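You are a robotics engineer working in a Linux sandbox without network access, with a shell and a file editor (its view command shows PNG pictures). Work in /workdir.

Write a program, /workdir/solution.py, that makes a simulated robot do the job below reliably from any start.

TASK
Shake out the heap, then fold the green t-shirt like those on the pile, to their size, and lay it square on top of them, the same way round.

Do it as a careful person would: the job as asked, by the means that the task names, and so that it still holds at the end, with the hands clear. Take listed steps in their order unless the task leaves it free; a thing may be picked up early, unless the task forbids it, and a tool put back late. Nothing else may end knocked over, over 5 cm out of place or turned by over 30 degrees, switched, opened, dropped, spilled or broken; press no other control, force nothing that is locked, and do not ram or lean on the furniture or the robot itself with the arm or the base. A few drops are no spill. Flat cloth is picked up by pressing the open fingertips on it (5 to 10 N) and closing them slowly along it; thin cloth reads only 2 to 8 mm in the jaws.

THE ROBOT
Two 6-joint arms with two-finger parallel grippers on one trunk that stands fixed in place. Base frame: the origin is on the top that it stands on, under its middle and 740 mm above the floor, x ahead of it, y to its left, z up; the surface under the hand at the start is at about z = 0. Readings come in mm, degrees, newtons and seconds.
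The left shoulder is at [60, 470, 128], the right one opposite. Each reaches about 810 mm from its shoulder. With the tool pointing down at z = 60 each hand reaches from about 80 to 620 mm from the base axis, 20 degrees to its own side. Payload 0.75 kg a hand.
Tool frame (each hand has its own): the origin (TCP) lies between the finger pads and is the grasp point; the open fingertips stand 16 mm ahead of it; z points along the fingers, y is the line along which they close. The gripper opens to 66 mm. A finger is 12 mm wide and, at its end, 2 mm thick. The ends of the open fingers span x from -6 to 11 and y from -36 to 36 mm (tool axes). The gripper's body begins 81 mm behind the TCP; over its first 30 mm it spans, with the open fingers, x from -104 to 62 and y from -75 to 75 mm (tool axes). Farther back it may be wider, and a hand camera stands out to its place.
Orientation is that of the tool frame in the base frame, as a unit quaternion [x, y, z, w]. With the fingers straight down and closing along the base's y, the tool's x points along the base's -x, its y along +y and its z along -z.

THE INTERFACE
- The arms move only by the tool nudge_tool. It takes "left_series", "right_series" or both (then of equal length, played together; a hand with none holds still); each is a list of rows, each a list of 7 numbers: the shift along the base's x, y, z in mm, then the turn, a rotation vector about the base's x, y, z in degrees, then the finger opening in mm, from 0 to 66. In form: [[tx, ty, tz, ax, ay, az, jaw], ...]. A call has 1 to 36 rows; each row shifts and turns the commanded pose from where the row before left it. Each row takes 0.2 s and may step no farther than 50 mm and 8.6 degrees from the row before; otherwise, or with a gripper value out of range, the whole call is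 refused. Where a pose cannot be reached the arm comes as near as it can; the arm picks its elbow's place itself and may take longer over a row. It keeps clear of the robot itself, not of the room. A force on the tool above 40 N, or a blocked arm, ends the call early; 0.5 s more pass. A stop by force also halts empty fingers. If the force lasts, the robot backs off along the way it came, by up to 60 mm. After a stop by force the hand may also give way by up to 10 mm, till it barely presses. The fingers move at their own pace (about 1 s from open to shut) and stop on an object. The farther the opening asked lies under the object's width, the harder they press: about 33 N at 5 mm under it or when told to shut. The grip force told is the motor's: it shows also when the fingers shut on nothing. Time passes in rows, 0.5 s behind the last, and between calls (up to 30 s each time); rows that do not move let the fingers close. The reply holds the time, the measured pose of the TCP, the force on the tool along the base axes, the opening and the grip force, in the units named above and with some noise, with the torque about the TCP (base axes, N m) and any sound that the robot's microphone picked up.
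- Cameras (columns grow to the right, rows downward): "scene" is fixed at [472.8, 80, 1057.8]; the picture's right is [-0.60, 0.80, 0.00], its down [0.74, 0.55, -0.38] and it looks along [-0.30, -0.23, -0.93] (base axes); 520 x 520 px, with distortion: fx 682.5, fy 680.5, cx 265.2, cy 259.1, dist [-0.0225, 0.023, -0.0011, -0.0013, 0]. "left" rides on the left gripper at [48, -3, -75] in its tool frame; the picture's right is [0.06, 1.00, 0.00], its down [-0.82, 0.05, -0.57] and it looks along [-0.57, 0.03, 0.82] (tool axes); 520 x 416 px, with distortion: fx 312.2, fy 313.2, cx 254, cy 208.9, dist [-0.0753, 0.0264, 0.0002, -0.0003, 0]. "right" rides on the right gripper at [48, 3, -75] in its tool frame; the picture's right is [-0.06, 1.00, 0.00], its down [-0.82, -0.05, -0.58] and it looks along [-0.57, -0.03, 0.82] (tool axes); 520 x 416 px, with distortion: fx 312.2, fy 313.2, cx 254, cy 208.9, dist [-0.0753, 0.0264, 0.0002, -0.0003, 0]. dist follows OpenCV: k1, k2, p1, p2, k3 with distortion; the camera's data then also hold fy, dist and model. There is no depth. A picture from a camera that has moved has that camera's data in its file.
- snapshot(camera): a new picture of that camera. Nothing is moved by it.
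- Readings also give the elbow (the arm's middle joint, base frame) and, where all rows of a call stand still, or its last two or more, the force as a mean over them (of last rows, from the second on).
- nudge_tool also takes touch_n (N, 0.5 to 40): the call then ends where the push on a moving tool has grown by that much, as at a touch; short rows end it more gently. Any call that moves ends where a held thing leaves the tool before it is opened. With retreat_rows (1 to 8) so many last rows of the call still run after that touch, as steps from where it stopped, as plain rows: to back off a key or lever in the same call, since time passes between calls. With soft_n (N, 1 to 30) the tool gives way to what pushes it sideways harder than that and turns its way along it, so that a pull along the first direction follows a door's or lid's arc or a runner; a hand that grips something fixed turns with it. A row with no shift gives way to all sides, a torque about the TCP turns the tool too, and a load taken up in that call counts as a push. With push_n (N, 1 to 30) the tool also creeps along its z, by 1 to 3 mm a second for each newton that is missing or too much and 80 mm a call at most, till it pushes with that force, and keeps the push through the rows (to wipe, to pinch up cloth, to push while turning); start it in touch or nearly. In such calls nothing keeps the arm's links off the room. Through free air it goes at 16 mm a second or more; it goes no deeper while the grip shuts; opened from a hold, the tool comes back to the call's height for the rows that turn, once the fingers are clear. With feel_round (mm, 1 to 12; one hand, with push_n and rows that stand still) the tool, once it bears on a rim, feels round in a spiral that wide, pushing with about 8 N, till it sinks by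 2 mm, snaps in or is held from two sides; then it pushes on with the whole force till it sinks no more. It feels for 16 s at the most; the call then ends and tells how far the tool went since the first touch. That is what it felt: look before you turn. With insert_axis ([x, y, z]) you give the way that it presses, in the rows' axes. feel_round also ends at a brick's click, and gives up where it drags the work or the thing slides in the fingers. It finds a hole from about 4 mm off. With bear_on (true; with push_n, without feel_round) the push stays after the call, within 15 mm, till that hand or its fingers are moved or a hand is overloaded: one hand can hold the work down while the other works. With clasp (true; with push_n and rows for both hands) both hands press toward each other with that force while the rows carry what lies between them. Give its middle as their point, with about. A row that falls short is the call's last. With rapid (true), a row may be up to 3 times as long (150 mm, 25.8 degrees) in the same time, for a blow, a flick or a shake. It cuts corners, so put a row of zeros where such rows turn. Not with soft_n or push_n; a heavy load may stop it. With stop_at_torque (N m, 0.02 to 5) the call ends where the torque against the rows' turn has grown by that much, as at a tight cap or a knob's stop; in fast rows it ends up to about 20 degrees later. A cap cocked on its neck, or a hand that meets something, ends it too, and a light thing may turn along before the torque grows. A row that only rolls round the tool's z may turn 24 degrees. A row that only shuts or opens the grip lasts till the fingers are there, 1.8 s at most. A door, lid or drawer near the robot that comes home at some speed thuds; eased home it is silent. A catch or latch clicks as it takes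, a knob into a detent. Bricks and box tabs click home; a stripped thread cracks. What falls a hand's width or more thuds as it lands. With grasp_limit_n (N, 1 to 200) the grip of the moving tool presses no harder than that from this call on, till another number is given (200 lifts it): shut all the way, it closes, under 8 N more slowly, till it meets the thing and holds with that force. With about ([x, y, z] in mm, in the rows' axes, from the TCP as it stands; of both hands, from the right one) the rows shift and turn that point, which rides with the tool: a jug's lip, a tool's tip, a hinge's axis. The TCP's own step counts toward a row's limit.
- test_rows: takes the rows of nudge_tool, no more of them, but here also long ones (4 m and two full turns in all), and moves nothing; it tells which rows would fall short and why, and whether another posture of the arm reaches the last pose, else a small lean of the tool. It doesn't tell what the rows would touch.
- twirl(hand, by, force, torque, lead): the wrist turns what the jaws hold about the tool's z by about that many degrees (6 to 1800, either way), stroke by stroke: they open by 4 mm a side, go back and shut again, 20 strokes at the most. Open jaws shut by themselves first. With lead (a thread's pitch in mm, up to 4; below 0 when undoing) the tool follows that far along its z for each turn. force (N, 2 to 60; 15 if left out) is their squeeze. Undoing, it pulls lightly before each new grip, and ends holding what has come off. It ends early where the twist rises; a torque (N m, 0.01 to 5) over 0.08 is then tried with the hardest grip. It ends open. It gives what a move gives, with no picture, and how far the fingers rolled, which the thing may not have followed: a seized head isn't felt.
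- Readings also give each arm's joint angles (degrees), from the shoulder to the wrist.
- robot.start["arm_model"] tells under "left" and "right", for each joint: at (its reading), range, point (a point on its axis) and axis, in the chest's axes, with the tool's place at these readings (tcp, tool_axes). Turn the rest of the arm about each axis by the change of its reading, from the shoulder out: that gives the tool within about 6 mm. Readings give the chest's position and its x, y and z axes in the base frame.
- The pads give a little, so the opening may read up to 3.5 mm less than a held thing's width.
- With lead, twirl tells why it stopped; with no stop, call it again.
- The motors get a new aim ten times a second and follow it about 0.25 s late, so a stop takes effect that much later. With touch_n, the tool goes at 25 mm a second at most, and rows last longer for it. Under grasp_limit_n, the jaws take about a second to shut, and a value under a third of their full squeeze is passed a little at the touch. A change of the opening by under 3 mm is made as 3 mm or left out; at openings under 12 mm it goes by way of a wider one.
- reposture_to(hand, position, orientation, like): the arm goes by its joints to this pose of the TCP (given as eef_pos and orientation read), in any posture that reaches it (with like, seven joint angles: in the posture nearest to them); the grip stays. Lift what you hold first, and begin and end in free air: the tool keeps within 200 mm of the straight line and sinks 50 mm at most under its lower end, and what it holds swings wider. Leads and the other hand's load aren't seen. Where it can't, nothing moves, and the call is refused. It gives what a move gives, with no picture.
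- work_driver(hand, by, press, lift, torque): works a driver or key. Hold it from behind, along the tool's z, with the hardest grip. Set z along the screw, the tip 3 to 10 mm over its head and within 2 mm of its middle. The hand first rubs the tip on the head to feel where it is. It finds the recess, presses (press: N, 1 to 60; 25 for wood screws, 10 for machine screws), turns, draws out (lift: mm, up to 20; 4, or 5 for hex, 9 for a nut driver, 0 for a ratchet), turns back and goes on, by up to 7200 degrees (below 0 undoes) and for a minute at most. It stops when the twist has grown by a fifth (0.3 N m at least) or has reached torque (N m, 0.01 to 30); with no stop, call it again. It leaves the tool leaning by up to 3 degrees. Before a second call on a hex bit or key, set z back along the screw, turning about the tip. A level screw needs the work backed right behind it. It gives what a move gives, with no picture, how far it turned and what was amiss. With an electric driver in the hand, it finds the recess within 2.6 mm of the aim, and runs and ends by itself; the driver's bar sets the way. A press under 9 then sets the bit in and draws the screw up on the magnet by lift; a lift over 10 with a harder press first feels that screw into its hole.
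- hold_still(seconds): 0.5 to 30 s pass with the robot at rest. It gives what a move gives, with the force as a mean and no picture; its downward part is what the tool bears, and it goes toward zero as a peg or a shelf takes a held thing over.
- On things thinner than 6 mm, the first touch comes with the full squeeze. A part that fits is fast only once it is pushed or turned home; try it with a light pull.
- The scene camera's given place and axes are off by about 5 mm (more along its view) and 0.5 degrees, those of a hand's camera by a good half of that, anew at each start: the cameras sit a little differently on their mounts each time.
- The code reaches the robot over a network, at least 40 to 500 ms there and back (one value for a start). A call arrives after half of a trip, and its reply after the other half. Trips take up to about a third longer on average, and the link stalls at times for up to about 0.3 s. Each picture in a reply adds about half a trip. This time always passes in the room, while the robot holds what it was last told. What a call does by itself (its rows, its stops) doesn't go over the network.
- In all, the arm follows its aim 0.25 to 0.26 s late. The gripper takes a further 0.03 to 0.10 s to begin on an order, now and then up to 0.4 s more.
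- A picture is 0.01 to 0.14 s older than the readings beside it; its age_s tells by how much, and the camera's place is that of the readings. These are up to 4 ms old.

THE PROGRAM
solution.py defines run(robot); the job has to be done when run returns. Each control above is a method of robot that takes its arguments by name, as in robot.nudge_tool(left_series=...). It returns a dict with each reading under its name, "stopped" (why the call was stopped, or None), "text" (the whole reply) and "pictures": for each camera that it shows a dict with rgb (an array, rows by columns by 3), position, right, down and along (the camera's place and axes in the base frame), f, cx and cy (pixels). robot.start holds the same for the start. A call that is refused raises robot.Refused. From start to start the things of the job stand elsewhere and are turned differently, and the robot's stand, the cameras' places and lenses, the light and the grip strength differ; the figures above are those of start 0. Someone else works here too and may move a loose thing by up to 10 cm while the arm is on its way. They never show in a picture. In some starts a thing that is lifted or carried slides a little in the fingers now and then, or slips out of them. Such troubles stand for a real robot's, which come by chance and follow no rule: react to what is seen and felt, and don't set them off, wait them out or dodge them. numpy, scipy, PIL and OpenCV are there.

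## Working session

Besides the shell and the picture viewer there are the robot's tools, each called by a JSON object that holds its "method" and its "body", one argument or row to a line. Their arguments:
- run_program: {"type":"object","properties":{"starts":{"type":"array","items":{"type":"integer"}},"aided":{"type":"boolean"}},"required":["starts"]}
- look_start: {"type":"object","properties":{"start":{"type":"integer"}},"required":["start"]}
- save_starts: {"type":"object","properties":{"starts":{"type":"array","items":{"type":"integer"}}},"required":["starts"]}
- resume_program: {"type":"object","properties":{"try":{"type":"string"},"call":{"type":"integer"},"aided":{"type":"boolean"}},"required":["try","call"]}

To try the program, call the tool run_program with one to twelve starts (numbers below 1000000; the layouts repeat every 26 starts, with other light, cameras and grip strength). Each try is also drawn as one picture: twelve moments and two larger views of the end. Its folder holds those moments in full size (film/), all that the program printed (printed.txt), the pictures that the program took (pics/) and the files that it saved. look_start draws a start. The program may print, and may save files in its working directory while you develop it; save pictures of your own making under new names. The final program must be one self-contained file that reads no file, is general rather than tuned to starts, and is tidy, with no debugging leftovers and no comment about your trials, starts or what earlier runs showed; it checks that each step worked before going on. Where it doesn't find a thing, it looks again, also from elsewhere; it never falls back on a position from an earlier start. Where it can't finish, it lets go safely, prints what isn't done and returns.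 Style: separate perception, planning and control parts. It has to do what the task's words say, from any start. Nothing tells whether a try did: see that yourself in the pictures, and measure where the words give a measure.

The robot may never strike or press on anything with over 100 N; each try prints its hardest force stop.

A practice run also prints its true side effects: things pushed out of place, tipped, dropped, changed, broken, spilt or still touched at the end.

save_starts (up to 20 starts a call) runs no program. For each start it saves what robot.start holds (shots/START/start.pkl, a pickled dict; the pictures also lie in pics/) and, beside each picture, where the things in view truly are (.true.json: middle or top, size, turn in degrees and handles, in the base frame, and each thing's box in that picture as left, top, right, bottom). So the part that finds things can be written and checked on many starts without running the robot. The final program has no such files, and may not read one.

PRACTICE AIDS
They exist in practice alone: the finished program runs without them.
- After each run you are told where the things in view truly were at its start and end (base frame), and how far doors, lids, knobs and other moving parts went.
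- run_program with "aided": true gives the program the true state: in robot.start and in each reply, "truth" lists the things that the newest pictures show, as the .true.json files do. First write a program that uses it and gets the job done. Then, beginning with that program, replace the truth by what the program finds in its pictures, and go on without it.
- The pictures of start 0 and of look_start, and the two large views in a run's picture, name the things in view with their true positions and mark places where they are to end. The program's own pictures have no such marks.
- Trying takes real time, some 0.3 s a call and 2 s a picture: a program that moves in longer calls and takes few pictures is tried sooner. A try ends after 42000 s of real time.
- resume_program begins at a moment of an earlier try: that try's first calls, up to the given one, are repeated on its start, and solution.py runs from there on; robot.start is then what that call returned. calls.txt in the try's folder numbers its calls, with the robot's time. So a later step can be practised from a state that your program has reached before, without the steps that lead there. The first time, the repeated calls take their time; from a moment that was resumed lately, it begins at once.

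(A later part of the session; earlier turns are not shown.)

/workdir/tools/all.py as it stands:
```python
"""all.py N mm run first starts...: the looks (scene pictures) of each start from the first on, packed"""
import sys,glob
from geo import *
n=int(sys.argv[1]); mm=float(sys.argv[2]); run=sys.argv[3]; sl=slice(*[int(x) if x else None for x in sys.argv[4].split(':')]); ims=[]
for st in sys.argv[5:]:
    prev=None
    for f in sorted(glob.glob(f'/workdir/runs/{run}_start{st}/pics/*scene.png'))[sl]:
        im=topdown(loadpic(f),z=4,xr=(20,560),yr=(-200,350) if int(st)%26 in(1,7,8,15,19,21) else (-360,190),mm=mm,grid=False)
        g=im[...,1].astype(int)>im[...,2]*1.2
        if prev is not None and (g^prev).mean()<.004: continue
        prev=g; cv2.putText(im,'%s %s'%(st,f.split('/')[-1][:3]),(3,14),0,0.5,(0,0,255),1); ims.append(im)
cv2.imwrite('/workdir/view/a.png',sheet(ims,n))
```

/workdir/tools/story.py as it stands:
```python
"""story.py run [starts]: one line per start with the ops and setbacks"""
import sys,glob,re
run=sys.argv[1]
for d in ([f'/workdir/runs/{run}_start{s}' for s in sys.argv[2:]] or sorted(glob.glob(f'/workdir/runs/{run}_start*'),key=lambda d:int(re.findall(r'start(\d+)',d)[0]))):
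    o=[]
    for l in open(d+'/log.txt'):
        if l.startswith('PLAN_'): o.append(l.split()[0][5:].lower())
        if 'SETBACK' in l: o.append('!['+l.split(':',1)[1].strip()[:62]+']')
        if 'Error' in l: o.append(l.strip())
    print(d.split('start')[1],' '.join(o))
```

{"method": "run_program", "body": {
  "starts": [2,5,12,17,23,24,9,14,20,7,15,4],
  "aided": true
}}

```text
start 2: the program ran to its end; ended at 154 s after 76 calls; force stops 0; side effects: none; picture: runs/016_start2/film.png
truly, at the start (base frame, mm): green t-shirt middle [137.0, -160.0, 32.0], its own corners (two of the hem, then the upper outer ends) [[216.0, -147.0, 1.0], [145.0, -163.0, 1.0], [79.0, -67.0, 1.0], [200.0, -231.0, 1.0]], the middle of its top edge [52.0, -146.0, 5.0], 21% lying open; folded green t-shirt middle [293.0, 265.0, 39.0], turned 84.0 degrees; folded green t-shirt middle [283.0, 266.0, 18.0], turned 82.0 degrees; pile board middle [287.0, 261.0, 4.0], turned 83.0 degrees
truly, at the end (base frame, mm): green t-shirt middle [237.0, -137.0, 8.0], its own corners (two of the hem, then the upper outer ends) [[74.0, -241.0, 4.0], [56.0, -64.0, 42.0], [360.0, -133.0, 15.0], [323.0, -326.0, 6.0]], the middle of its top edge [429.0, -107.0, 2.0], 63% lying open; folded green t-shirt middle [293.0, 265.0, 39.0], turned 84.0 degrees; folded green t-shirt middle [283.0, 266.0, 18.0], turned 82.0 degrees; pile board middle [287.0, 261.0, 4.0], turned 83.0 degrees
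Not done: the cloth is not where it was seen

start 5: the program ran to its end; ended at 112 s after 58 calls; force stops 0; side effects: none; picture: runs/016_start5/film.png
truly, at the start (base frame, mm): green t-shirt middle [268.0, -141.0, 32.0], its own corners (two of the hem, then the upper outer ends) [[340.0, -175.0, 1.0], [272.0, -148.0, 1.0], [271.0, -31.0, 1.0], [279.0, -235.0, 1.0]], the middle of its top edge [205.0, -82.0, 5.0], 20% lying open; folded green t-shirt middle [319.0, 275.0, 39.0], turned 80.0 degrees; folded green t-shirt middle [309.0, 278.0, 18.0], turned 77.0 degrees; pile board middle [313.0, 271.0, 4.0], turned 78.0 degrees
truly, at the end (base frame, mm): green t-shirt middle [395.0, -106.0, 14.0], its own corners (two of the hem, then the upper outer ends) [[310.0, -232.0, 5.0], [317.0, -13.0, 42.0], [371.0, 97.0, 10.0], [385.0, -308.0, 17.0]], the middle of its top edge [492.0, -98.0, 2.0], 40% lying open; folded green t-shirt middle [319.0, 275.0, 39.0], turned 80.0 degrees; folded green t-shirt middle [309.0, 278.0, 18.0], turned 77.0 degrees; pile board middle [313.0, 271.0, 4.0], turned 78.0 degrees
Not done: the shirt could not be spread flat

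start 12: the program ran to its end; ended at 79 s after 40 calls; force stops 0; side effects: none; picture: runs/016_start12/film.png
truly, at the start (base frame, mm): green t-shirt middle [187.0, -74.0, 32.0], its own corners (two of the hem, then the upper outer ends) [[266.0, -73.0, 1.0], [193.0, -78.0, 1.0], [142.0, 27.0, 1.0], [238.0, -153.0, 1.0]], the middle of its top edge [104.0, -48.0, 5.0], 21% lying open; folded green t-shirt middle [347.0, 259.0, 39.0], turned 83.0 degrees; folded green t-shirt middle [337.0, 263.0, 18.0], turned 80.0 degrees; pile board middle [341.0, 255.0, 4.0], turned 82.0 degrees
truly, at the end (base frame, mm): green t-shirt middle [378.0, -110.0, 14.0], its own corners (two of the hem, then the upper outer ends) [[310.0, -258.0, 7.0], [328.0, 29.0, 7.0], [371.0, 102.0, 11.0], [359.0, -310.0, 10.0]], the middle of its top edge [460.0, -93.0, 2.0], 43% lying open; folded green t-shirt middle [347.0, 259.0, 39.0], turned 83.0 degrees; folded green t-shirt middle [337.0, 263.0, 18.0], turned 80.0 degrees; pile board middle [341.0, 255.0, 4.0], turned 82.0 degrees
Not done: the shirt could not be spread flat

start 17: the program ran to its end; ended at 100 s after 48 calls; force stops 0; side effects: none; picture: runs/016_start17/film.png
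truly, at the start (base frame, mm): green t-shirt middle [220.0, -133.0, 32.0], its own corners (two of the hem, then the upper outer ends) [[295.0, -107.0, 1.0], [228.0, -134.0, 1.0], [146.0, -51.0, 1.0], [294.0, -192.0, 1.0]], the middle of its top edge [134.0, -134.0, 5.0], 20% lying open; folded green t-shirt middle [302.0, 280.0, 39.0], turned 87.0 degrees; folded green t-shirt middle [292.0, 281.0, 18.0], turned 85.0 degrees; pile board middle [296.0, 275.0, 4.0], turned 86.0 degrees
truly, at the end (base frame, mm): green t-shirt middle [390.0, -61.0, 13.0], its own corners (two of the hem, then the upper outer ends) [[220.0, -112.0, 2.0], [381.0, 84.0, 23.0], [377.0, 152.0, 16.0], [384.0, -275.0, 11.0]], the middle of its top edge [488.0, -64.0, 2.0], 44% lying open; folded green t-shirt middle [302.0, 280.0, 39.0], turned 87.0 degrees; folded green t-shirt middle [292.0, 281.0, 18.0], turned 85.0 degrees; pile board middle [296.0, 275.0, 4.0], turned 86.0 degrees
Not done: the shirt could not be spread flat

start 23: the program ran to its end; ended at 174 s after 56 calls; force stops 0; side effects: none; picture: runs/016_start23/film.png
truly, at the start (base frame, mm): green t-shirt middle [210.0, -136.0, 32.0], its own corners (two of the hem, then the upper outer ends) [[289.0, -142.0, 1.0], [216.0, -141.0, 1.0], [174.0, -32.0, 1.0], [254.0, -220.0, 1.0]], the middle of its top edge [129.0, -103.0, 5.0], 21% lying open; folded green t-shirt middle [278.0, 294.0, 39.0], turned 81.0 degrees; folded green t-shirt middle [268.0, 296.0, 18.0], turned 78.0 degrees; pile board middle [272.0, 291.0, 4.0], turned 80.0 degrees
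truly, at the end (base frame, mm): green t-shirt middle [210.0, -136.0, 32.0], its own corners (two of the hem, then the upper outer ends) [[289.0, -142.0, 1.0], [216.0, -141.0, 1.0], [174.0, -32.0, 1.0], [254.0, -220.0, 1.0]], the middle of its top edge [129.0, -103.0, 5.0], 21% lying open; folded green t-shirt middle [278.0, 294.0, 39.0], turned 81.0 degrees; folded green t-shirt middle [268.0, 296.0, 18.0], turned 78.0 degrees; pile board middle [272.0, 291.0, 4.0], turned 80.0 degrees
Not done: the pile was not found

start 24: the program ran to its end; ended at 191 s after 102 calls; force stops 0; side effects: none; picture: runs/016_start24/film.png
truly, at the start (base frame, mm): green t-shirt middle [128.0, -160.0, 32.0], its own corners (two of the hem, then the upper outer ends) [[206.0, -174.0, 1.0], [133.0, -165.0, 1.0], [102.0, -53.0, 1.0], [164.0, -247.0, 1.0]], the middle of its top edge [51.0, -119.0, 5.0], 21% lying open; folded green t-shirt middle [363.0, 242.0, 39.0], turned 82.0 degrees; folded green t-shirt middle [353.0, 241.0, 18.0], turned 80.0 degrees; pile board middle [357.0, 238.0, 4.0], turned 81.0 degrees
truly, at the end (base frame, mm): green t-shirt middle [235.0, -98.0, 11.0], its own corners (two of the hem, then the upper outer ends) [[53.0, -146.0, 2.0], [49.0, -68.0, 35.0], [318.0, -89.0, 17.0], [330.0, -96.0, 18.0]], the middle of its top edge [429.0, -88.0, 2.0], 49% lying open; folded green t-shirt middle [363.0, 243.0, 39.0], turned 83.0 degrees; folded green t-shirt middle [353.0, 242.0, 18.0], turned 80.0 degrees; pile board middle [357.0, 239.0, 4.0], turned 81.0 degrees
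Not done: a pose was out of reach

start 9: the program ran to its end; ended at 131 s after 58 calls; force stops 0; side effects: tee on the floor; picture: runs/016_start9/film.png
truly, at the start (base frame, mm): green t-shirt middle [86.0, -184.0, 32.0], its own corners (two of the hem, then the upper outer ends) [[165.0, -178.0, 1.0], [92.0, -187.0, 1.0], [34.0, -86.0, 1.0], [142.0, -260.0, 1.0]], the middle of its top edge [1.0, -163.0, 5.0], 20% lying open; folded green t-shirt middle [329.0, 292.0, 39.0], turned 85.0 degrees; folded green t-shirt middle [318.0, 290.0, 18.0], turned 82.0 degrees; pile board middle [323.0, 288.0, 4.0], turned 83.0 degrees
truly, at the end (base frame, mm): folded green t-shirt middle [329.0, 292.0, 39.0], turned 85.0 degrees; folded green t-shirt middle [318.0, 290.0, 18.0], turned 82.0 degrees; pile board middle [323.0, 288.0, 4.0], turned 83.0 degrees
solution.py:213: RuntimeWarning: overflow encountered in multiply
  return cv2.GaussianBlur(distance * CELL, (0, 0), 1)
Not done: the shirt was not found

start 14: the program ran to its end; ended at 83 s after 42 calls; force stops 0; side effects: none; picture: runs/016_start14/film.png
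truly, at the start (base frame, mm): green t-shirt middle [297.0, -177.0, 32.0], its own corners (two of the hem, then the upper outer ends) [[371.0, -205.0, 1.0], [302.0, -183.0, 1.0], [292.0, -67.0, 1.0], [316.0, -270.0, 1.0]], the middle of its top edge [230.0, -122.0, 5.0], 21% lying open; folded green t-shirt middle [329.0, 338.0, 39.0], turned 113.0 degrees; folded green t-shirt middle [322.0, 331.0, 18.0], turned 111.0 degrees; pile board middle [326.0, 332.0, 4.0], turned 112.0 degrees
truly, at the end (base frame, mm): green t-shirt middle [350.0, -84.0, 11.0], its own corners (two of the hem, then the upper outer ends) [[186.0, -60.0, 4.0], [342.0, 52.0, 14.0], [363.0, 125.0, 9.0], [348.0, -271.0, 27.0]], the middle of its top edge [477.0, -84.0, 2.0], 56% lying open; folded green t-shirt middle [329.0, 338.0, 39.0], turned 113.0 degrees; folded green t-shirt middle [322.0, 331.0, 18.0], turned 111.0 degrees; pile board middle [326.0, 332.0, 4.0], turned 112.0 degrees
Not done: the shirt could not be spread flat

start 20: the program ran to its end; ended at 75 s after 42 calls; force stops 0; side effects: none; picture: runs/016_start20/film.png
truly, at the start (base frame, mm): green t-shirt middle [199.0, -159.0, 32.0], its own corners (two of the hem, then the upper outer ends) [[278.0, -156.0, 1.0], [206.0, -163.0, 1.0], [152.0, -60.0, 1.0], [252.0, -237.0, 1.0]], the middle of its top edge [116.0, -135.0, 5.0], 21% lying open; folded green t-shirt middle [341.0, 348.0, 39.0], turned 108.0 degrees; folded green t-shirt middle [332.0, 335.0, 18.0], turned 105.0 degrees; pile board middle [337.0, 342.0, 4.0], turned 107.0 degrees
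truly, at the end (base frame, mm): green t-shirt middle [369.0, -98.0, 13.0], its own corners (two of the hem, then the upper outer ends) [[345.0, -249.0, 2.0], [195.0, -55.0, 3.0], [373.0, 125.0, 11.0], [391.0, -271.0, 13.0]], the middle of its top edge [464.0, -46.0, 26.0], 48% lying open; folded green t-shirt middle [341.0, 348.0, 39.0], turned 108.0 degrees; folded green t-shirt middle [332.0, 335.0, 18.0], turned 105.0 degrees; pile board middle [337.0, 342.0, 4.0], turned 107.0 degrees
Not done: the shirt could not be spread flat

start 7: the program ran to its end; ended at 269 s after 123 calls; force stops 0; side effects: tee is still touched; picture: runs/016_start7/film.png
truly, at the start (base frame, mm): green t-shirt middle [193.0, 193.0, 32.0], its own corners (two of the hem, then the upper outer ends) [[126.0, 152.0, 1.0], [186.0, 193.0, 1.0], [284.0, 130.0, 1.0], [109.0, 235.0, 1.0]], the middle of its top edge [278.0, 213.0, 5.0], 20% lying open; folded green t-shirt middle [202.0, -261.0, 39.0], turned -96.0 degrees; folded green t-shirt middle [212.0, -261.0, 18.0], turned -98.0 degrees; pile board middle [208.0, -257.0, 4.0], turned -97.0 degrees; advent wreath leaflet middle [470.0, -788.0, 93.0], turned -83.0 degrees
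truly, at the end (base frame, mm): green t-shirt middle [239.0, 93.0, 10.0], its own corners (two of the hem, then the upper outer ends) [[33.0, 47.0, 23.0], [79.0, 110.0, 9.0], [347.0, 97.0, 15.0], [289.0, 103.0, 5.0]], the middle of its top edge [423.0, 140.0, 4.0], 46% lying open; folded green t-shirt middle [202.0, -261.0, 39.0], turned -96.0 degrees; folded green t-shirt middle [212.0, -261.0, 18.0], turned -98.0 degrees; pile board middle [208.0, -257.0, 4.0], turned -97.0 degrees; advent wreath leaflet middle [470.0, -788.0, 93.0], turned -83.0 degrees
Not done: a pose was out of reach

start 15: the program ran to its end; ended at 267 s after 141 calls; force stops 0; side effects: none; picture: runs/016_start15/film.png
truly, at the start (base frame, mm): green t-shirt middle [270.0, 158.0, 32.0], its own corners (two of the hem, then the upper outer ends) [[203.0, 116.0, 1.0], [263.0, 158.0, 1.0], [362.0, 96.0, 1.0], [185.0, 198.0, 1.0]], the middle of its top edge [354.0, 180.0, 5.0], 21% lying open; folded green t-shirt middle [167.0, -267.0, 39.0], turned -94.0 degrees; folded green t-shirt middle [177.0, -269.0, 18.0], turned -97.0 degrees; pile board middle [173.0, -263.0, 4.0], turned -95.0 degrees; advent wreath leaflet middle [448.0, -786.0, 93.0], turned -84.0 degrees
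truly, at the end (base frame, mm): green t-shirt middle [392.0, 64.0, 12.0], its own corners (two of the hem, then the upper outer ends) [[298.0, -84.0, 14.0], [326.0, 209.0, 11.0], [372.0, 297.0, 1.0], [384.0, -149.0, 3.0]], the middle of its top edge [462.0, 73.0, 2.0], 39% lying open; folded green t-shirt middle [167.0, -267.0, 39.0], turned -94.0 degrees; folded green t-shirt middle [177.0, -269.0, 18.0], turned -97.0 degrees; pile board middle [173.0, -263.0, 4.0], turned -95.0 degrees; advent wreath leaflet middle [448.0, -786.0, 93.0], turned -84.0 degrees
Not done: the shirt could not be spread flat

start 4: the program ran to its end; ended at 96 s after 47 calls; force stops 0; side effects: none; picture: runs/016_start4/film.png
truly, at the start (base frame, mm): green t-shirt middle [176.0, -69.0, 32.0], its own corners (two of the hem, then the upper outer ends) [[249.0, -99.0, 1.0], [181.0, -75.0, 1.0], [175.0, 42.0, 1.0], [192.0, -162.0, 1.0]], the middle of its top edge [111.0, -11.0, 5.0], 20% lying open; folded green t-shirt middle [312.0, 275.0, 39.0], turned 109.0 degrees; folded green t-shirt middle [303.0, 267.0, 18.0], turned 106.0 degrees; pile board middle [308.0, 269.0, 4.0], turned 107.0 degrees
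truly, at the end (base frame, mm): green t-shirt middle [357.0, -119.0, 13.0], its own corners (two of the hem, then the upper outer ends) [[342.0, -291.0, 7.0], [203.0, -73.0, 8.0], [343.0, 110.0, 13.0], [373.0, -313.0, 5.0]], the middle of its top edge [457.0, -75.0, 2.0], 47% lying open; folded green t-shirt middle [312.0, 275.0, 39.0], turned 109.0 degrees; folded green t-shirt middle [303.0, 267.0, 18.0], turned 106.0 degrees; pile board middle [308.0, 269.0, 4.0], turned 107.0 degrees
Not done: the shirt could not be spread flat
```

```bash
cd /workdir/tools && python3 story.py 016 && python3 all.py 8 2.6 016 1: 5 12 17 14 20 4 9 15 && cat ../runs/016_start12/log.txt | cut -c1-230
```

```text
2 shake_out open_collar pull_hem side_fold side_fold ![the cloth is not where it was seen]
4 shake_out open_collar
5 shake_out open_collar
7 shake_out shake_out shake_out open_collar pull_hem side_fold side_fold cross_fold ![a pose was out of reach]
9 shake_out open_collar ![the shirt was not found]
12 shake_out open_collar
14 shake_out open_collar
15 shake_out shake_out shake_out open_collar ![the fingers did not get the cloth] open_collar ![the fingers did not get the cloth] open_collar
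17 shake_out open_collar
20 shake_out open_collar
23 
24 shake_out open_collar pull_hem side_fold side_fold cross_fold ![a pose was out of reach]
VARIANT HEM_RISE=.75;SLEEVE_RISE=1.3;CROSS_SLACK=5
PILE #6 ([333, 251], 171.9, [222, 181], 'star', [24, 0]) true ([347, 259], 173.0)
PILE close [339, 250] 171.9 true ([347, 259], 173.0)
LOOK #10 centre [191, -73] area 27616 print 0 star None
     tee own [[266, -73, 1], [193, -78, 1], [142, 27, 1], [238, -153, 1]] neck [104, -48, 5] open 0.21 top 111.0 corners [[285, -129], [144, 46], [89, -26], [253, -176]] sides [57, 225, 91, 222]
  lie [-17, -82, 2, 0, 600] 0.20
  lie [76, -71, 3, 9, -6] 0.36
PLAN_SHAKE_OUT ([60, -114], 0.0, 0)
  plan cost 21.5 cpu 1.4 ('l', [147, 20, -94, 0, 11], [332, 111, -90, 0, 0]) ('r', [248, -157, -59, 0, -11], [332, -339, -75, 0, -33])
  plan cost 32.5 cpu 1.3 ('l', [147, 20, -94, 0, 11], [362, 111, -90, 0, 0]) ('r', [248, -157, -59, 0, -11], [362, -339, -105, -12, -22])
  offset #13 [147, 20] [10, 3] exp [0, 0] agree 0.93 [104, -48, 5]
  offset #14 [248, -157] [6, -2] exp [0, 0] agree 1.00 [104, -48, 5]
settle #16 t28.0 w87 | l [137,20,11] c[135,16,10,-94,0,11] F[1,2,2] w30.0 | r [242,-159,10] c[240,-154,10,-59,0,-11] F[0,-1,1] w30.0
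press #19 t31.5 w187 | l [137,18,7] c[135,16,10,-94,0,11] F[-1,7,9] w30.0 | r [243,-154,2] c[240,-154,10,-59,0,-11] F[0,-2,10] w30.0
  shut #20 t37.2 w367 | l [135,15,7] c[135,16,10,-94,0,11] F[0,3,9] w3.6 | r [243,-152,2] c[240,-154,10,-59,0,-11] F[1,0,9] w3.4
carry #21 t40.6 w432 | l [287,103,378] c[284,111,395,-90,12,22] F[0,0,-2] w3.4 | r [289,-340,388] c[284,-339,395,-90,0,-33] F[4,1,3] w3.4
shake #22 t43.4 w481 | l [286,109,390] c[284,111,395,-90,12,22] F[-4,6,-8] w3.4 | r [285,-342,386] c[284,-339,395,-90,0,-33] F[-3,1,-6] w3.4
carry #23 t48.6 w592 | l [322,113,9] c[332,111,14,-90,0,0] F[-4,4,2] w3.4 | r [324,-337,11] c[332,-339,14,-75,0,-33] F[-3,1,0] w3.4
let_go #25 t51.7 w656 | l [318,125,66] c[323,123,84,-90,0,0] F[1,0,-3] w15.4 | r [312,-343,74] c[318,-345,84,-75,0,-33] F[0,0,-2] w15.4
LOOK #27 centre [220, -111] area 86392 print 752 star [300, -110]
     tee own [[96, -264, 2], [126, 54, 1], [333, 116, 6], [323, -324, 11]] neck [212, -99, 9] open 0.59 top 31.0 corners [[336, 134], [96, 48], [77, -265], [333, -345]] sides [479, 255, 314, 268]
  lie [-14, -110, 1, 0, 600] 0.60
  lie [82, -106, -1, -1, 56] 0.89
PLAN_OPEN_COLLAR ([82, -106], -0.8, 0)
  plan cost 31.3 cpu 0.9 ('l', [226, -36, -91, 0, 11], [483, -39, -91, 0, 33]) ('r', [224, -182, -91, 0, -22], [481, -185, -91, -12, -11])
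settle #31 t63.9 w703 | l [217,-35,9] c[214,-41,16,-91,0,11] F[-1,6,2] w35.8 | r [218,-184,12] c[217,-181,15,-91,0,-22] F[1,-2,1] w36.1
press #33 t66.3 w764 | l [217,-38,8] c[214,-41,16,-91,0,11] F[-1,7,9] w35.6 | r [219,-181,5] c[217,-181,15,-91,0,-22] F[-2,-4,8] w35.8
  shut #34 t68.5 w829 | l [218,-40,9] c[214,-41,16,-91,0,11] F[-2,6,9] w3.1 | r [219,-178,5] c[217,-181,15,-91,0,-22] F[-1,-2,9] w1.7
carry #35 t72.0 w897 | l [464,-49,16] c[473,-42,12,-91,0,33] F[-8,7,10] w3.1 | r [470,-184,4] c[475,-183,12,-91,-12,-11] F[-7,-4,1] w1.7
let_go #37 t74.7 w941 | l [458,-30,53] c[463,-30,82,-91,0,33] F[6,-8,-1] w15.1 | r [457,-193,61] c[463,-192,82,-91,-12,-11] F[1,0,-2] w13.7
LOOK #39 centre [378, -105] area 59880 print 0 star None
     tee own [[310, -258, 7], [328, 29, 7], [371, 102, 11], [359, -310, 10]] neck [460, -93, 2] open 0.43 top 48.0 corners [[499, -58], [369, 120], [262, -173], [354, -331]] sides [309, 220, 312, 183]
  lie [205, -242, 31, 0, 600] 0.43
  lie [289, -104, -1, 0, -16] 0.77
END #40 pile ([347, 259], 173.0)
     tee own [[310, -258, 7], [328, 29, 7], [371, 102, 11], [359, -310, 10]] neck [460, -93, 2] open 0.43 top 48.0 corners [[499, -58], [369, 120], [262, -173], [354, -331]] sides [309, 220, 312, 183]
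```

View /workdir/view/a.png

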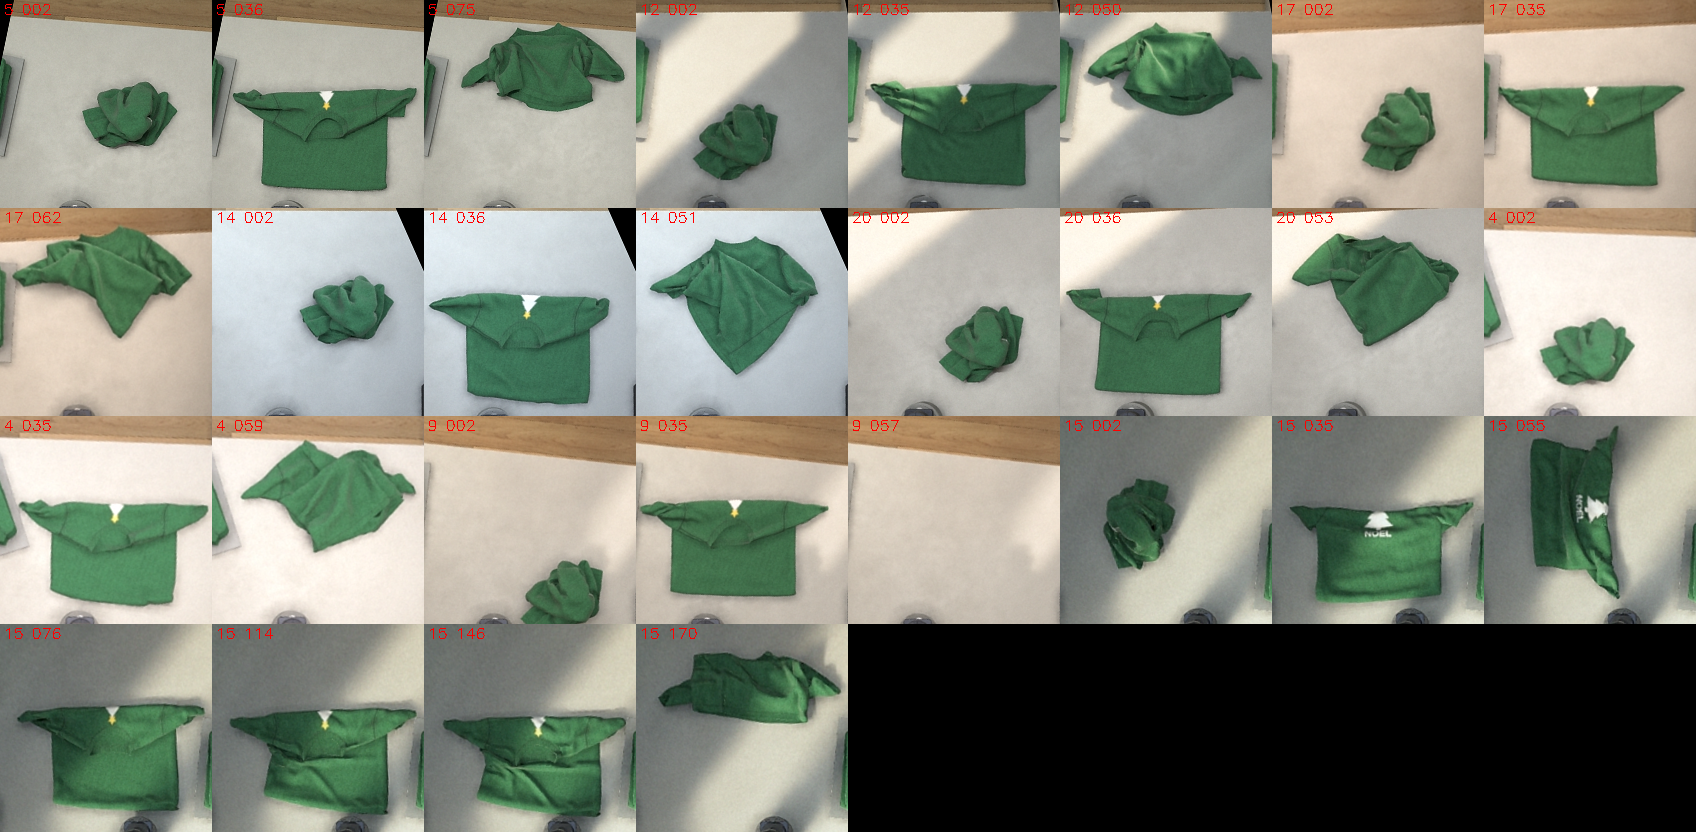

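```bash
cd /workdir/tools && for s in 2 4 5 7 9 12 14 17 20 24; do echo == $s; awk '/PLAN_OPEN_COLLAR/{f=1} f&&/shut/{print} f&&/let_go/{exit}' ../runs/016_start$s/log.txt | sed -E 's/ c\[[^]]*\]//g; s/ F\[[^]]*\]//g' | cut -c1-120; done; python3 all.py 5 1.6 016 2: 2 24 7; cat ../runs/016_start23/log.txt | head -20 | cut -c1-200
```

```text
== 2
  shut #33 t69.0 w656 | r [228,-173,4] w0.0 | l [223,-43,5] w1.9
  shut #38 t75.6 w812 | r [236,-175,4] w2.3
== 4
  shut #34 t75.6 w865 | l [215,-31,3] w2.3 | r [212,-167,6] w4.2
  shut #41 t85.3 w1107 | r [207,-166,5] w1.8
== 5
  shut #37 t69.2 w783 | l [227,-30,6] w3.8 | r [223,-174,-2] w3.2
  shut #42 t81.3 w1091 | l [213,-33,6] w5.8
  shut #47 t93.4 w1336 | l [208,-33,6] w5.9
  shut #52 t101.1 w1465 | l [202,-32,6] w3.2
== 7
  shut #65 t145.5 w1472 | r [256,5,1] w2.8 | l [255,142,2] w2.2
== 9
  shut #34 t72.5 w878 | l [230,-2,5] w3.6 | r [239,-158,7] w5.0
  shut #39 t83.6 w1134 | r [232,-157,7] w3.4
== 12
  shut #34 t68.5 w829 | l [218,-40,9] w3.1 | r [219,-178,5] w1.7
== 14
  shut #36 t72.7 w755 | l [212,-12,5] w3.4 | r [215,-158,3] w1.8
== 17
  shut #34 t71.2 w815 | r [222,-154,4] w1.8 | l [216,-7,9] w4.7
  shut #38 t82.1 w1033 | l [210,-6,9] w4.7
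  shut #42 t87.9 w1142 | l [201,-5,8] w3.2
== 20
  shut #36 t64.5 w655 | r [221,-133,2] w1.5 | l [235,16,0] w2.4
== 24
  shut #34 t64.5 w629 | l [217,-37,2] w2.4 | r [209,-183,4] w1.4
VARIANT STACK_LEAN=.8;HEM_SLACK=-5;SLEEVE_SLACK=12
PILE #10 None true ([278, 294], 171.0)
PILE #19 None true ([278, 294], 171.0)
PILE #30 None true ([278, 294], 171.0)
PILE #42 None true ([278, 294], 171.0)
PILE #54 None true ([278, 294], 171.0)
END #56 pile ([278, 294], 171.0)
     tee own [[289, -142, 1], [216, -141, 1], [174, -32, 1], [254, -220, 1]] neck [129, -103, 5] open 0.21 top 111.0 corners [[303, -200], [178, -13], [117, -80], [267, -244]] sides [57, 225, 91, 222]
```

View /workdir/view/a.png

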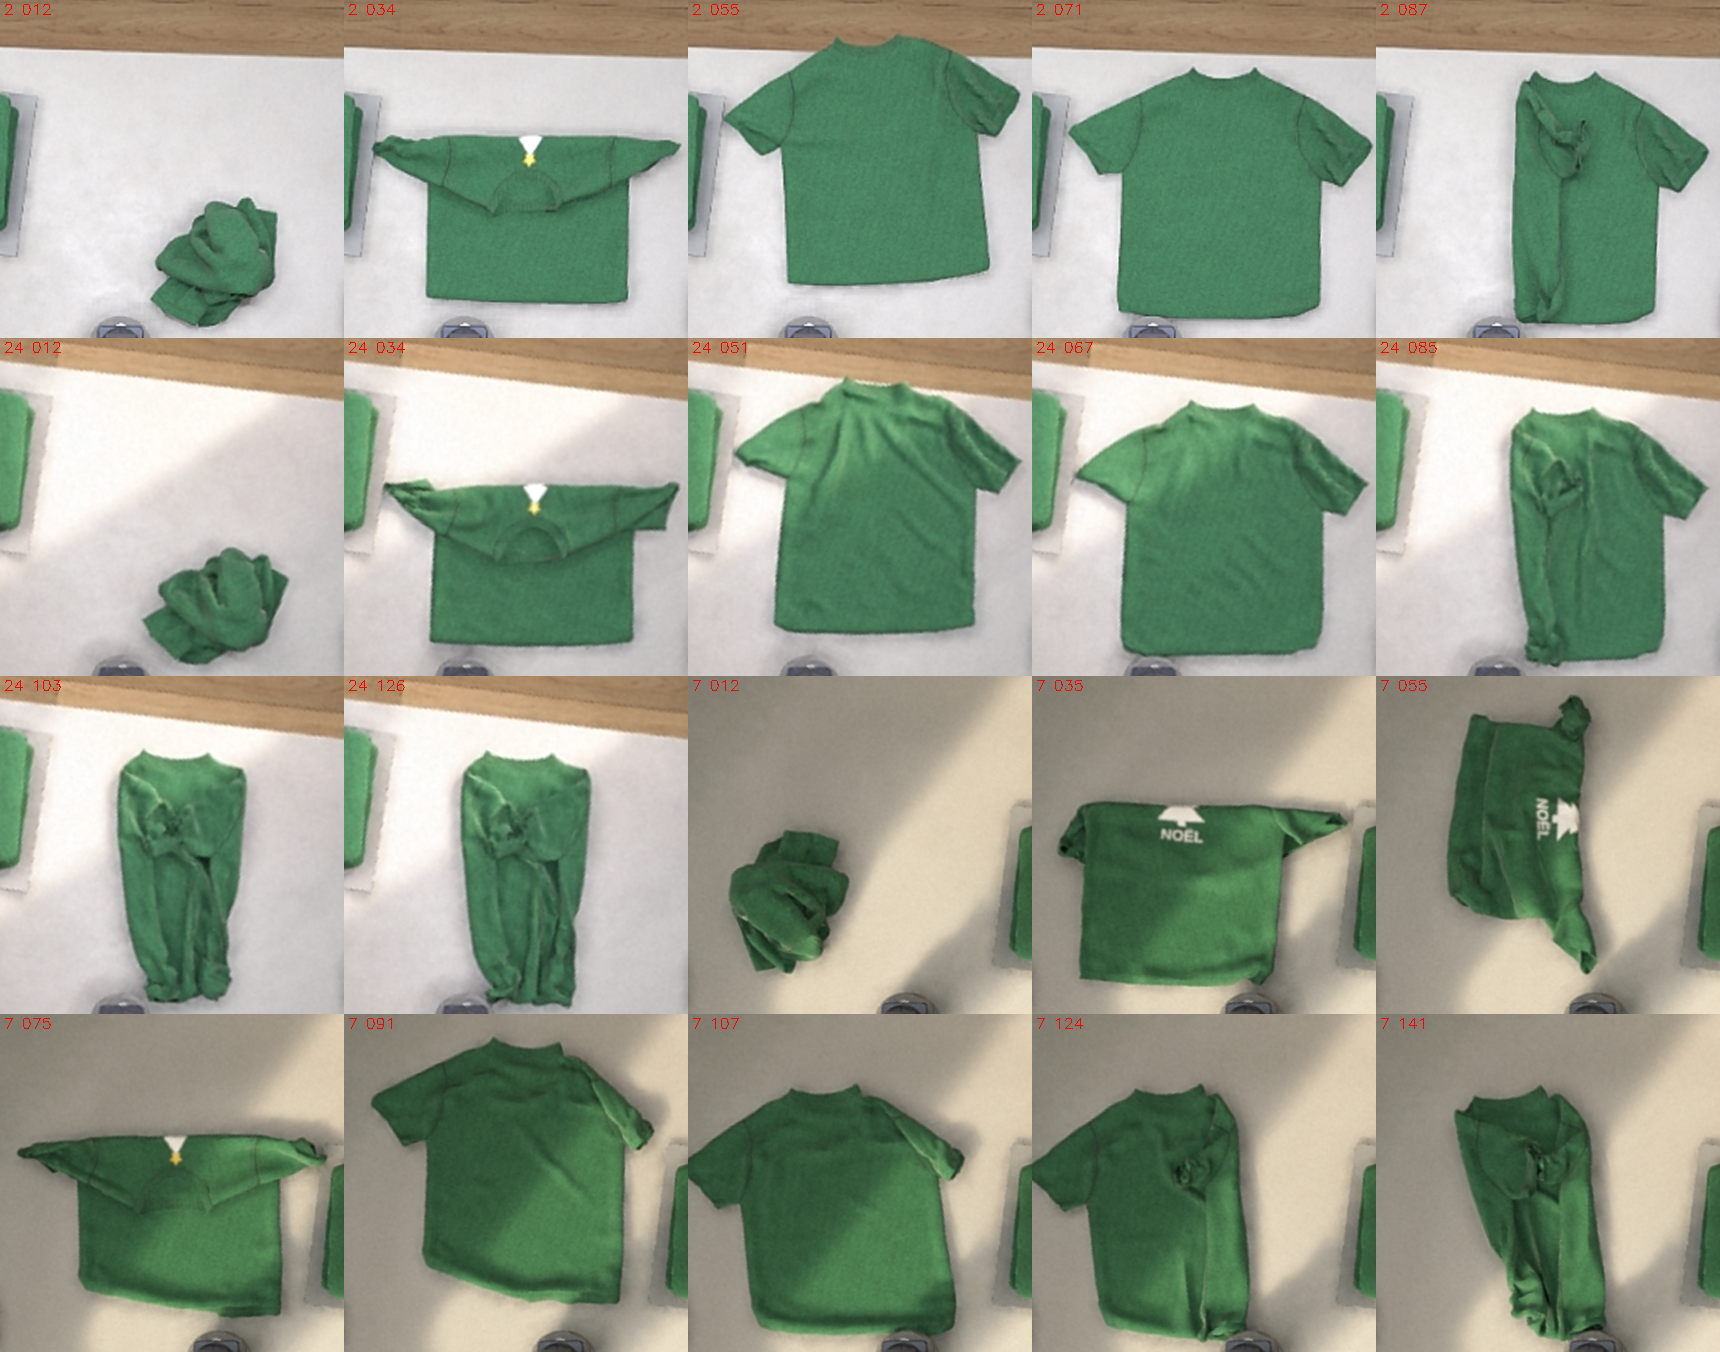

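```bash
cd /workdir/tools
grep -H VARIANT ../runs/014_start*/log.txt | cut -c1-150; grep -n "TENT" ../runs/014_start3/solution.py | head; python3 all.py 8 2.6 014 2: $(ls ../runs | grep ^014 | sed 's/.*start//')
```

```text
../runs/014_start10/log.txt:VARIANT W=125;STYLE="along"
../runs/014_start12/log.txt:VARIANT W=150;DEPTH=28
../runs/014_start14/log.txt:VARIANT MODE="top";W=68
../runs/014_start16/log.txt:VARIANT MODE="top";W=68;JAW=24;DEPTH=28
../runs/014_start18/log.txt:VARIANT MODE="top";W=80;D=56
../runs/014_start20/log.txt:VARIANT MODE="top";W=68;D=72;JAW=36;DEPTH=28
../runs/014_start22/log.txt:VARIANT MODE="top";W=80;D=50;JAW=34
../runs/014_start3/log.txt:VARIANT W=75
../runs/014_start4/log.txt:VARIANT W=75;STYLE="along";JAW=26
../runs/014_start5/log.txt:VARIANT W=100;DEPTH=28
../runs/014_start6/log.txt:VARIANT W=100;STYLE="along";SH=1
../runs/014_start9/log.txt:VARIANT W=125;SH=1;DEPTH=28
1291:TENT_IN=[(300,375),(385,325),(385,270),(330,205),(270,155),(190,135),(110,125),(118,90),(150,50),(190,14)]
1292:TENT_OUT=[(150,375),(110,325),(110,270),(165,205),(225,160),(300,135),(385,125),(378,90),(345,50),(305,14)]
1299:    shirt=look(4); sleeves(shirt,sorted(shirt.diagonal(),key=lambda t:-t[1]),TENT_IN if MODE=='tent' else LAY_OUT)
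1317:        sleeves(shirt,[shirt.extreme(np.array([0.2,s])) for s in(1,-1)],TENT_OUT,1); shirt=look(4)
```

View /workdir/view/a.png

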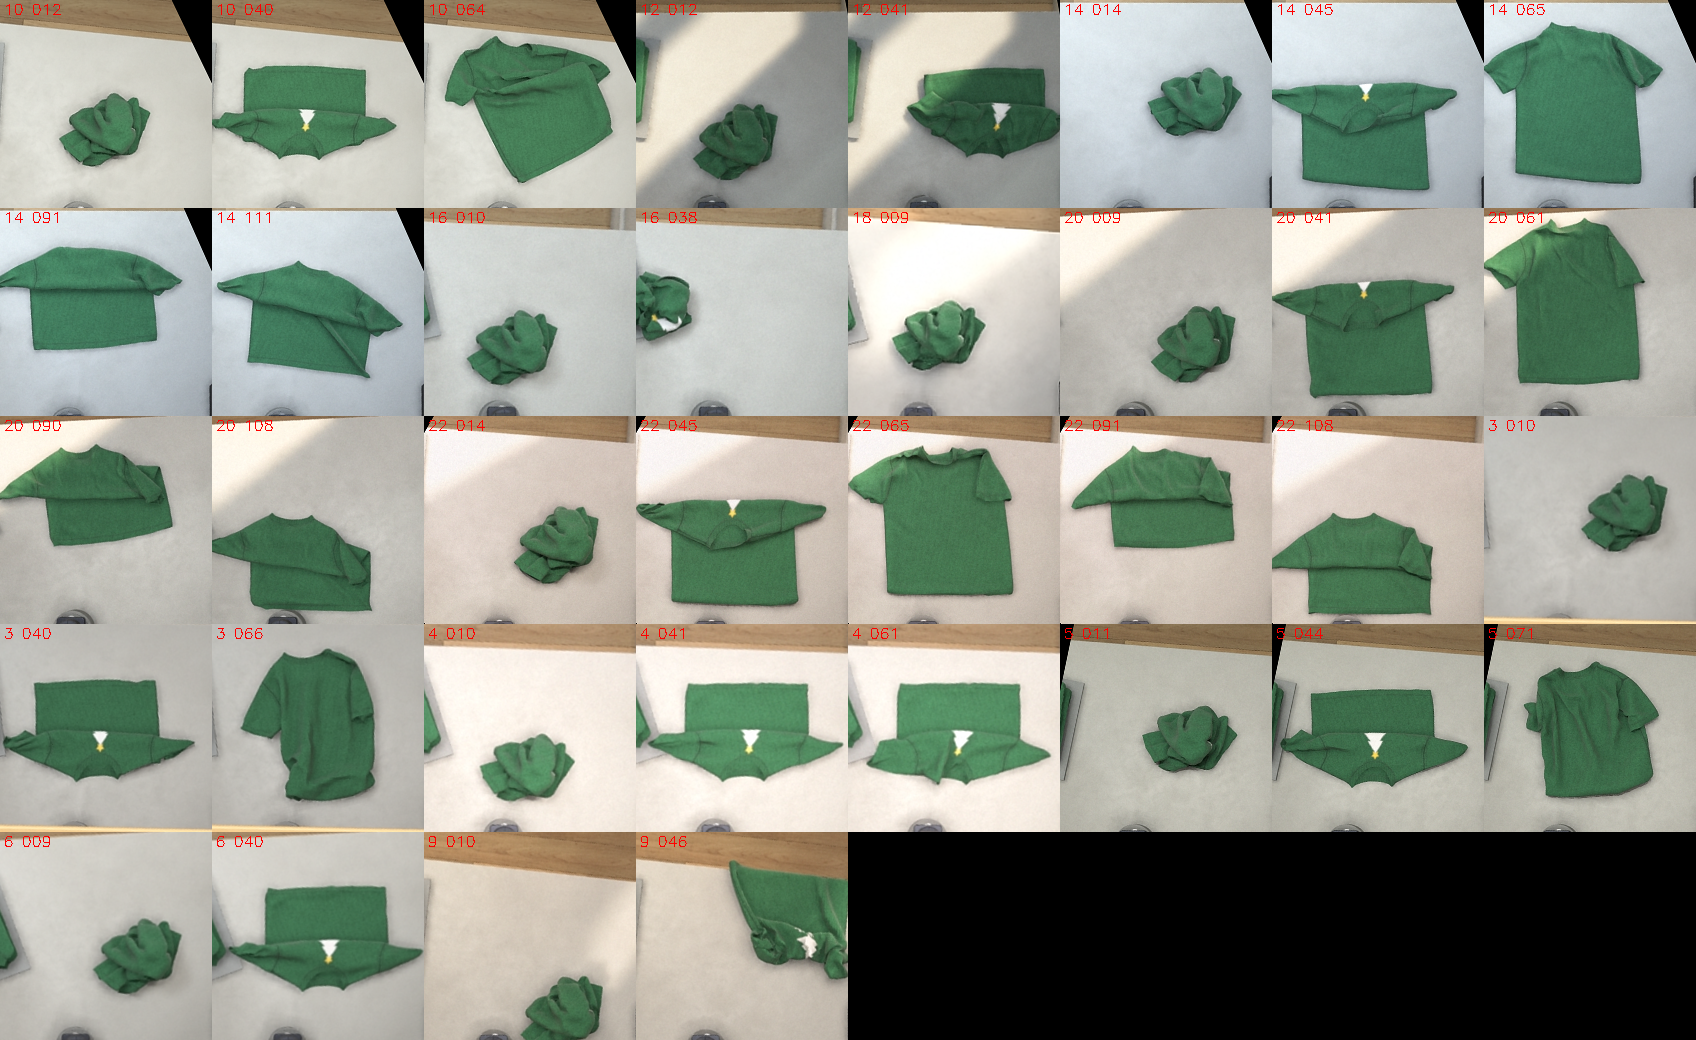

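```bash
cd /workdir/tools && grep -l "left the tool" ../runs/01[456]_start*/log.txt; grep -h "     !" ../runs/01[56]_start*/log.txt | sed -E 's/[0-9.-]+/N/g' | cut -c1-150 | sort | uniq -c | sort -rn | head -12; grep -E "shut|SETB" ../runs/014_start4/log.txt ../runs/014_start6/log.txt ../runs/014_start9/log.txt | sed -E 's/ c\[[^]]*\]//g; s/ F\[[^]]*\]//g' | cut -c13-150; grep -B3 -A2 "out of reach" ../runs/016_start24/log.txt ../runs/016_start7/log.txt | cut -c13-260; ls ../runs/016_start23/pics | grep png | head -12 | tr '\n' ' '; python3 - <<'E'
import cv2,numpy as np,glob
fs=sorted(glob.glob('/workdir/runs/016_start23/pics/*left.png'))[1:5]
cv2.imwrite('/workdir/view/a.png',np.hstack([cv2.resize(cv2.imread(f),None,fx=.75,fy=.75) for f in fs]))
E
```

```text
../runs/014_start14/log.txt
../runs/014_start16/log.txt
../runs/014_start4/log.txt
../runs/014_start9/log.txt
../runs/015_start6/log.txt
      1      ! stopped in row N (left hand): the held thing left the tool; the commanded pose is now the measured one
      1      ! right hand out of reach, approached as far as the arm can: row N (row N: the arm would meet the robot's body; short by N mm and N degrees)
      1      ! right hand out of reach, approached as far as the arm can: row N (row N: the arm can't take that pose from this posture; short by N mm and N de
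      1      ! left hand out of reach, approached as far as the arm can: row N (row N: the arm would meet the robot's body; short by N mm and N degrees)
start4/log.txt:SETBACK in play : stopped in row 4 (right hand): the held thing left the tool; the commanded pose is now the measured one
start6/log.txt:SETBACK in offset : the cloth is not where it was seen
start9/log.txt:SETBACK in play : stopped in row 17 (left hand): the held thing left the tool; the commanded pose is now the measured one
start24/log.txt-settle #88 t169.8 w1566 | l [48,-54,1] c[50,-61,16,-47,0,-11] F[0,11,0] w35.8 | r [25,-147,14] c[29,-147,15,-107,0,-33] F[-1,2,0] w36.0
start24/log.txt-press #92 t174.0 w1605 | l [48,-58,-1] c[50,-61,16,-47,0,-11] F[0,-5,9] w35.8 | r [27,-143,4] c[29,-147,15,-107,0,-33] F[0,-5,8] w36.0
start24/log.txt-  shut #93 t175.8 w1627 | l [47,-58,-1] c[50,-61,16,-47,0,-11] F[0,5,7] w5.4 | r [29,-142,4] c[29,-147,15,-107,0,-33] F[0,-5,10] w2.4
start24/log.txt:     ! right hand out of reach, approached as far as the arm can: row 2 (row 2: the arm can't take that pose from this posture; short by 5.0 mm and 2.0 degrees)
start24/log.txt:SETBACK in play : a pose was out of reach
start24/log.txt-END #102 pile ([363, 243], 173.0)
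start24/log.txt-     tee own [[53, -146, 2], [49, -68, 35], [318, -89, 17], [330, -96, 18]] neck [429, -88, 2] open 0.49 top 44.0 corners [[411, -198], [442, -35], [42, -35], [30, -169]] sides [382, 166, 400, 135]

start7/log.txt-  plan cost 52.6 cpu 0.9 ('r', [64, 0, -34, 0, -33], [407, 69, -34, 24, -22]) ('l', [55, 97, 101, 0, -22], [387, 171, 86, 24, -22])
start7/log.txt-  offset #117 [64, 0] [8, 0] exp [2, 2] agree 0.91 [423, 140, 4]
start7/log.txt-  offset #118 [55, 97] [7, 0] exp [1, 3] agree 0.96 [423, 140, 4]
start7/log.txt:     ! right hand out of reach, approached as far as the arm can: row 1 (row 1: the arm would meet the robot's body; short by 12.0 mm and 0.0 degrees)
start7/log.txt:SETBACK in play : a pose was out of reach
start7/log.txt-END #123 pile ([202, -261], -6.0)
start7/log.txt-     tee own [[33, 47, 23], [79, 110, 9], [347, 97, 15], [289, 103, 5]] neck [423, 140, 4] open 0.46 top 40.0 corners [[41, 94], [55, -12], [423, 54], [396, 223]] sides [378, 107, 374, 171]
000_left.png 000_right.png 000_scene.png 002_scene.png 004_left.png 007_left.png 010_left.png 013_left.png 014_left.png 017_left.png 020_left.png 023_left.png 
```

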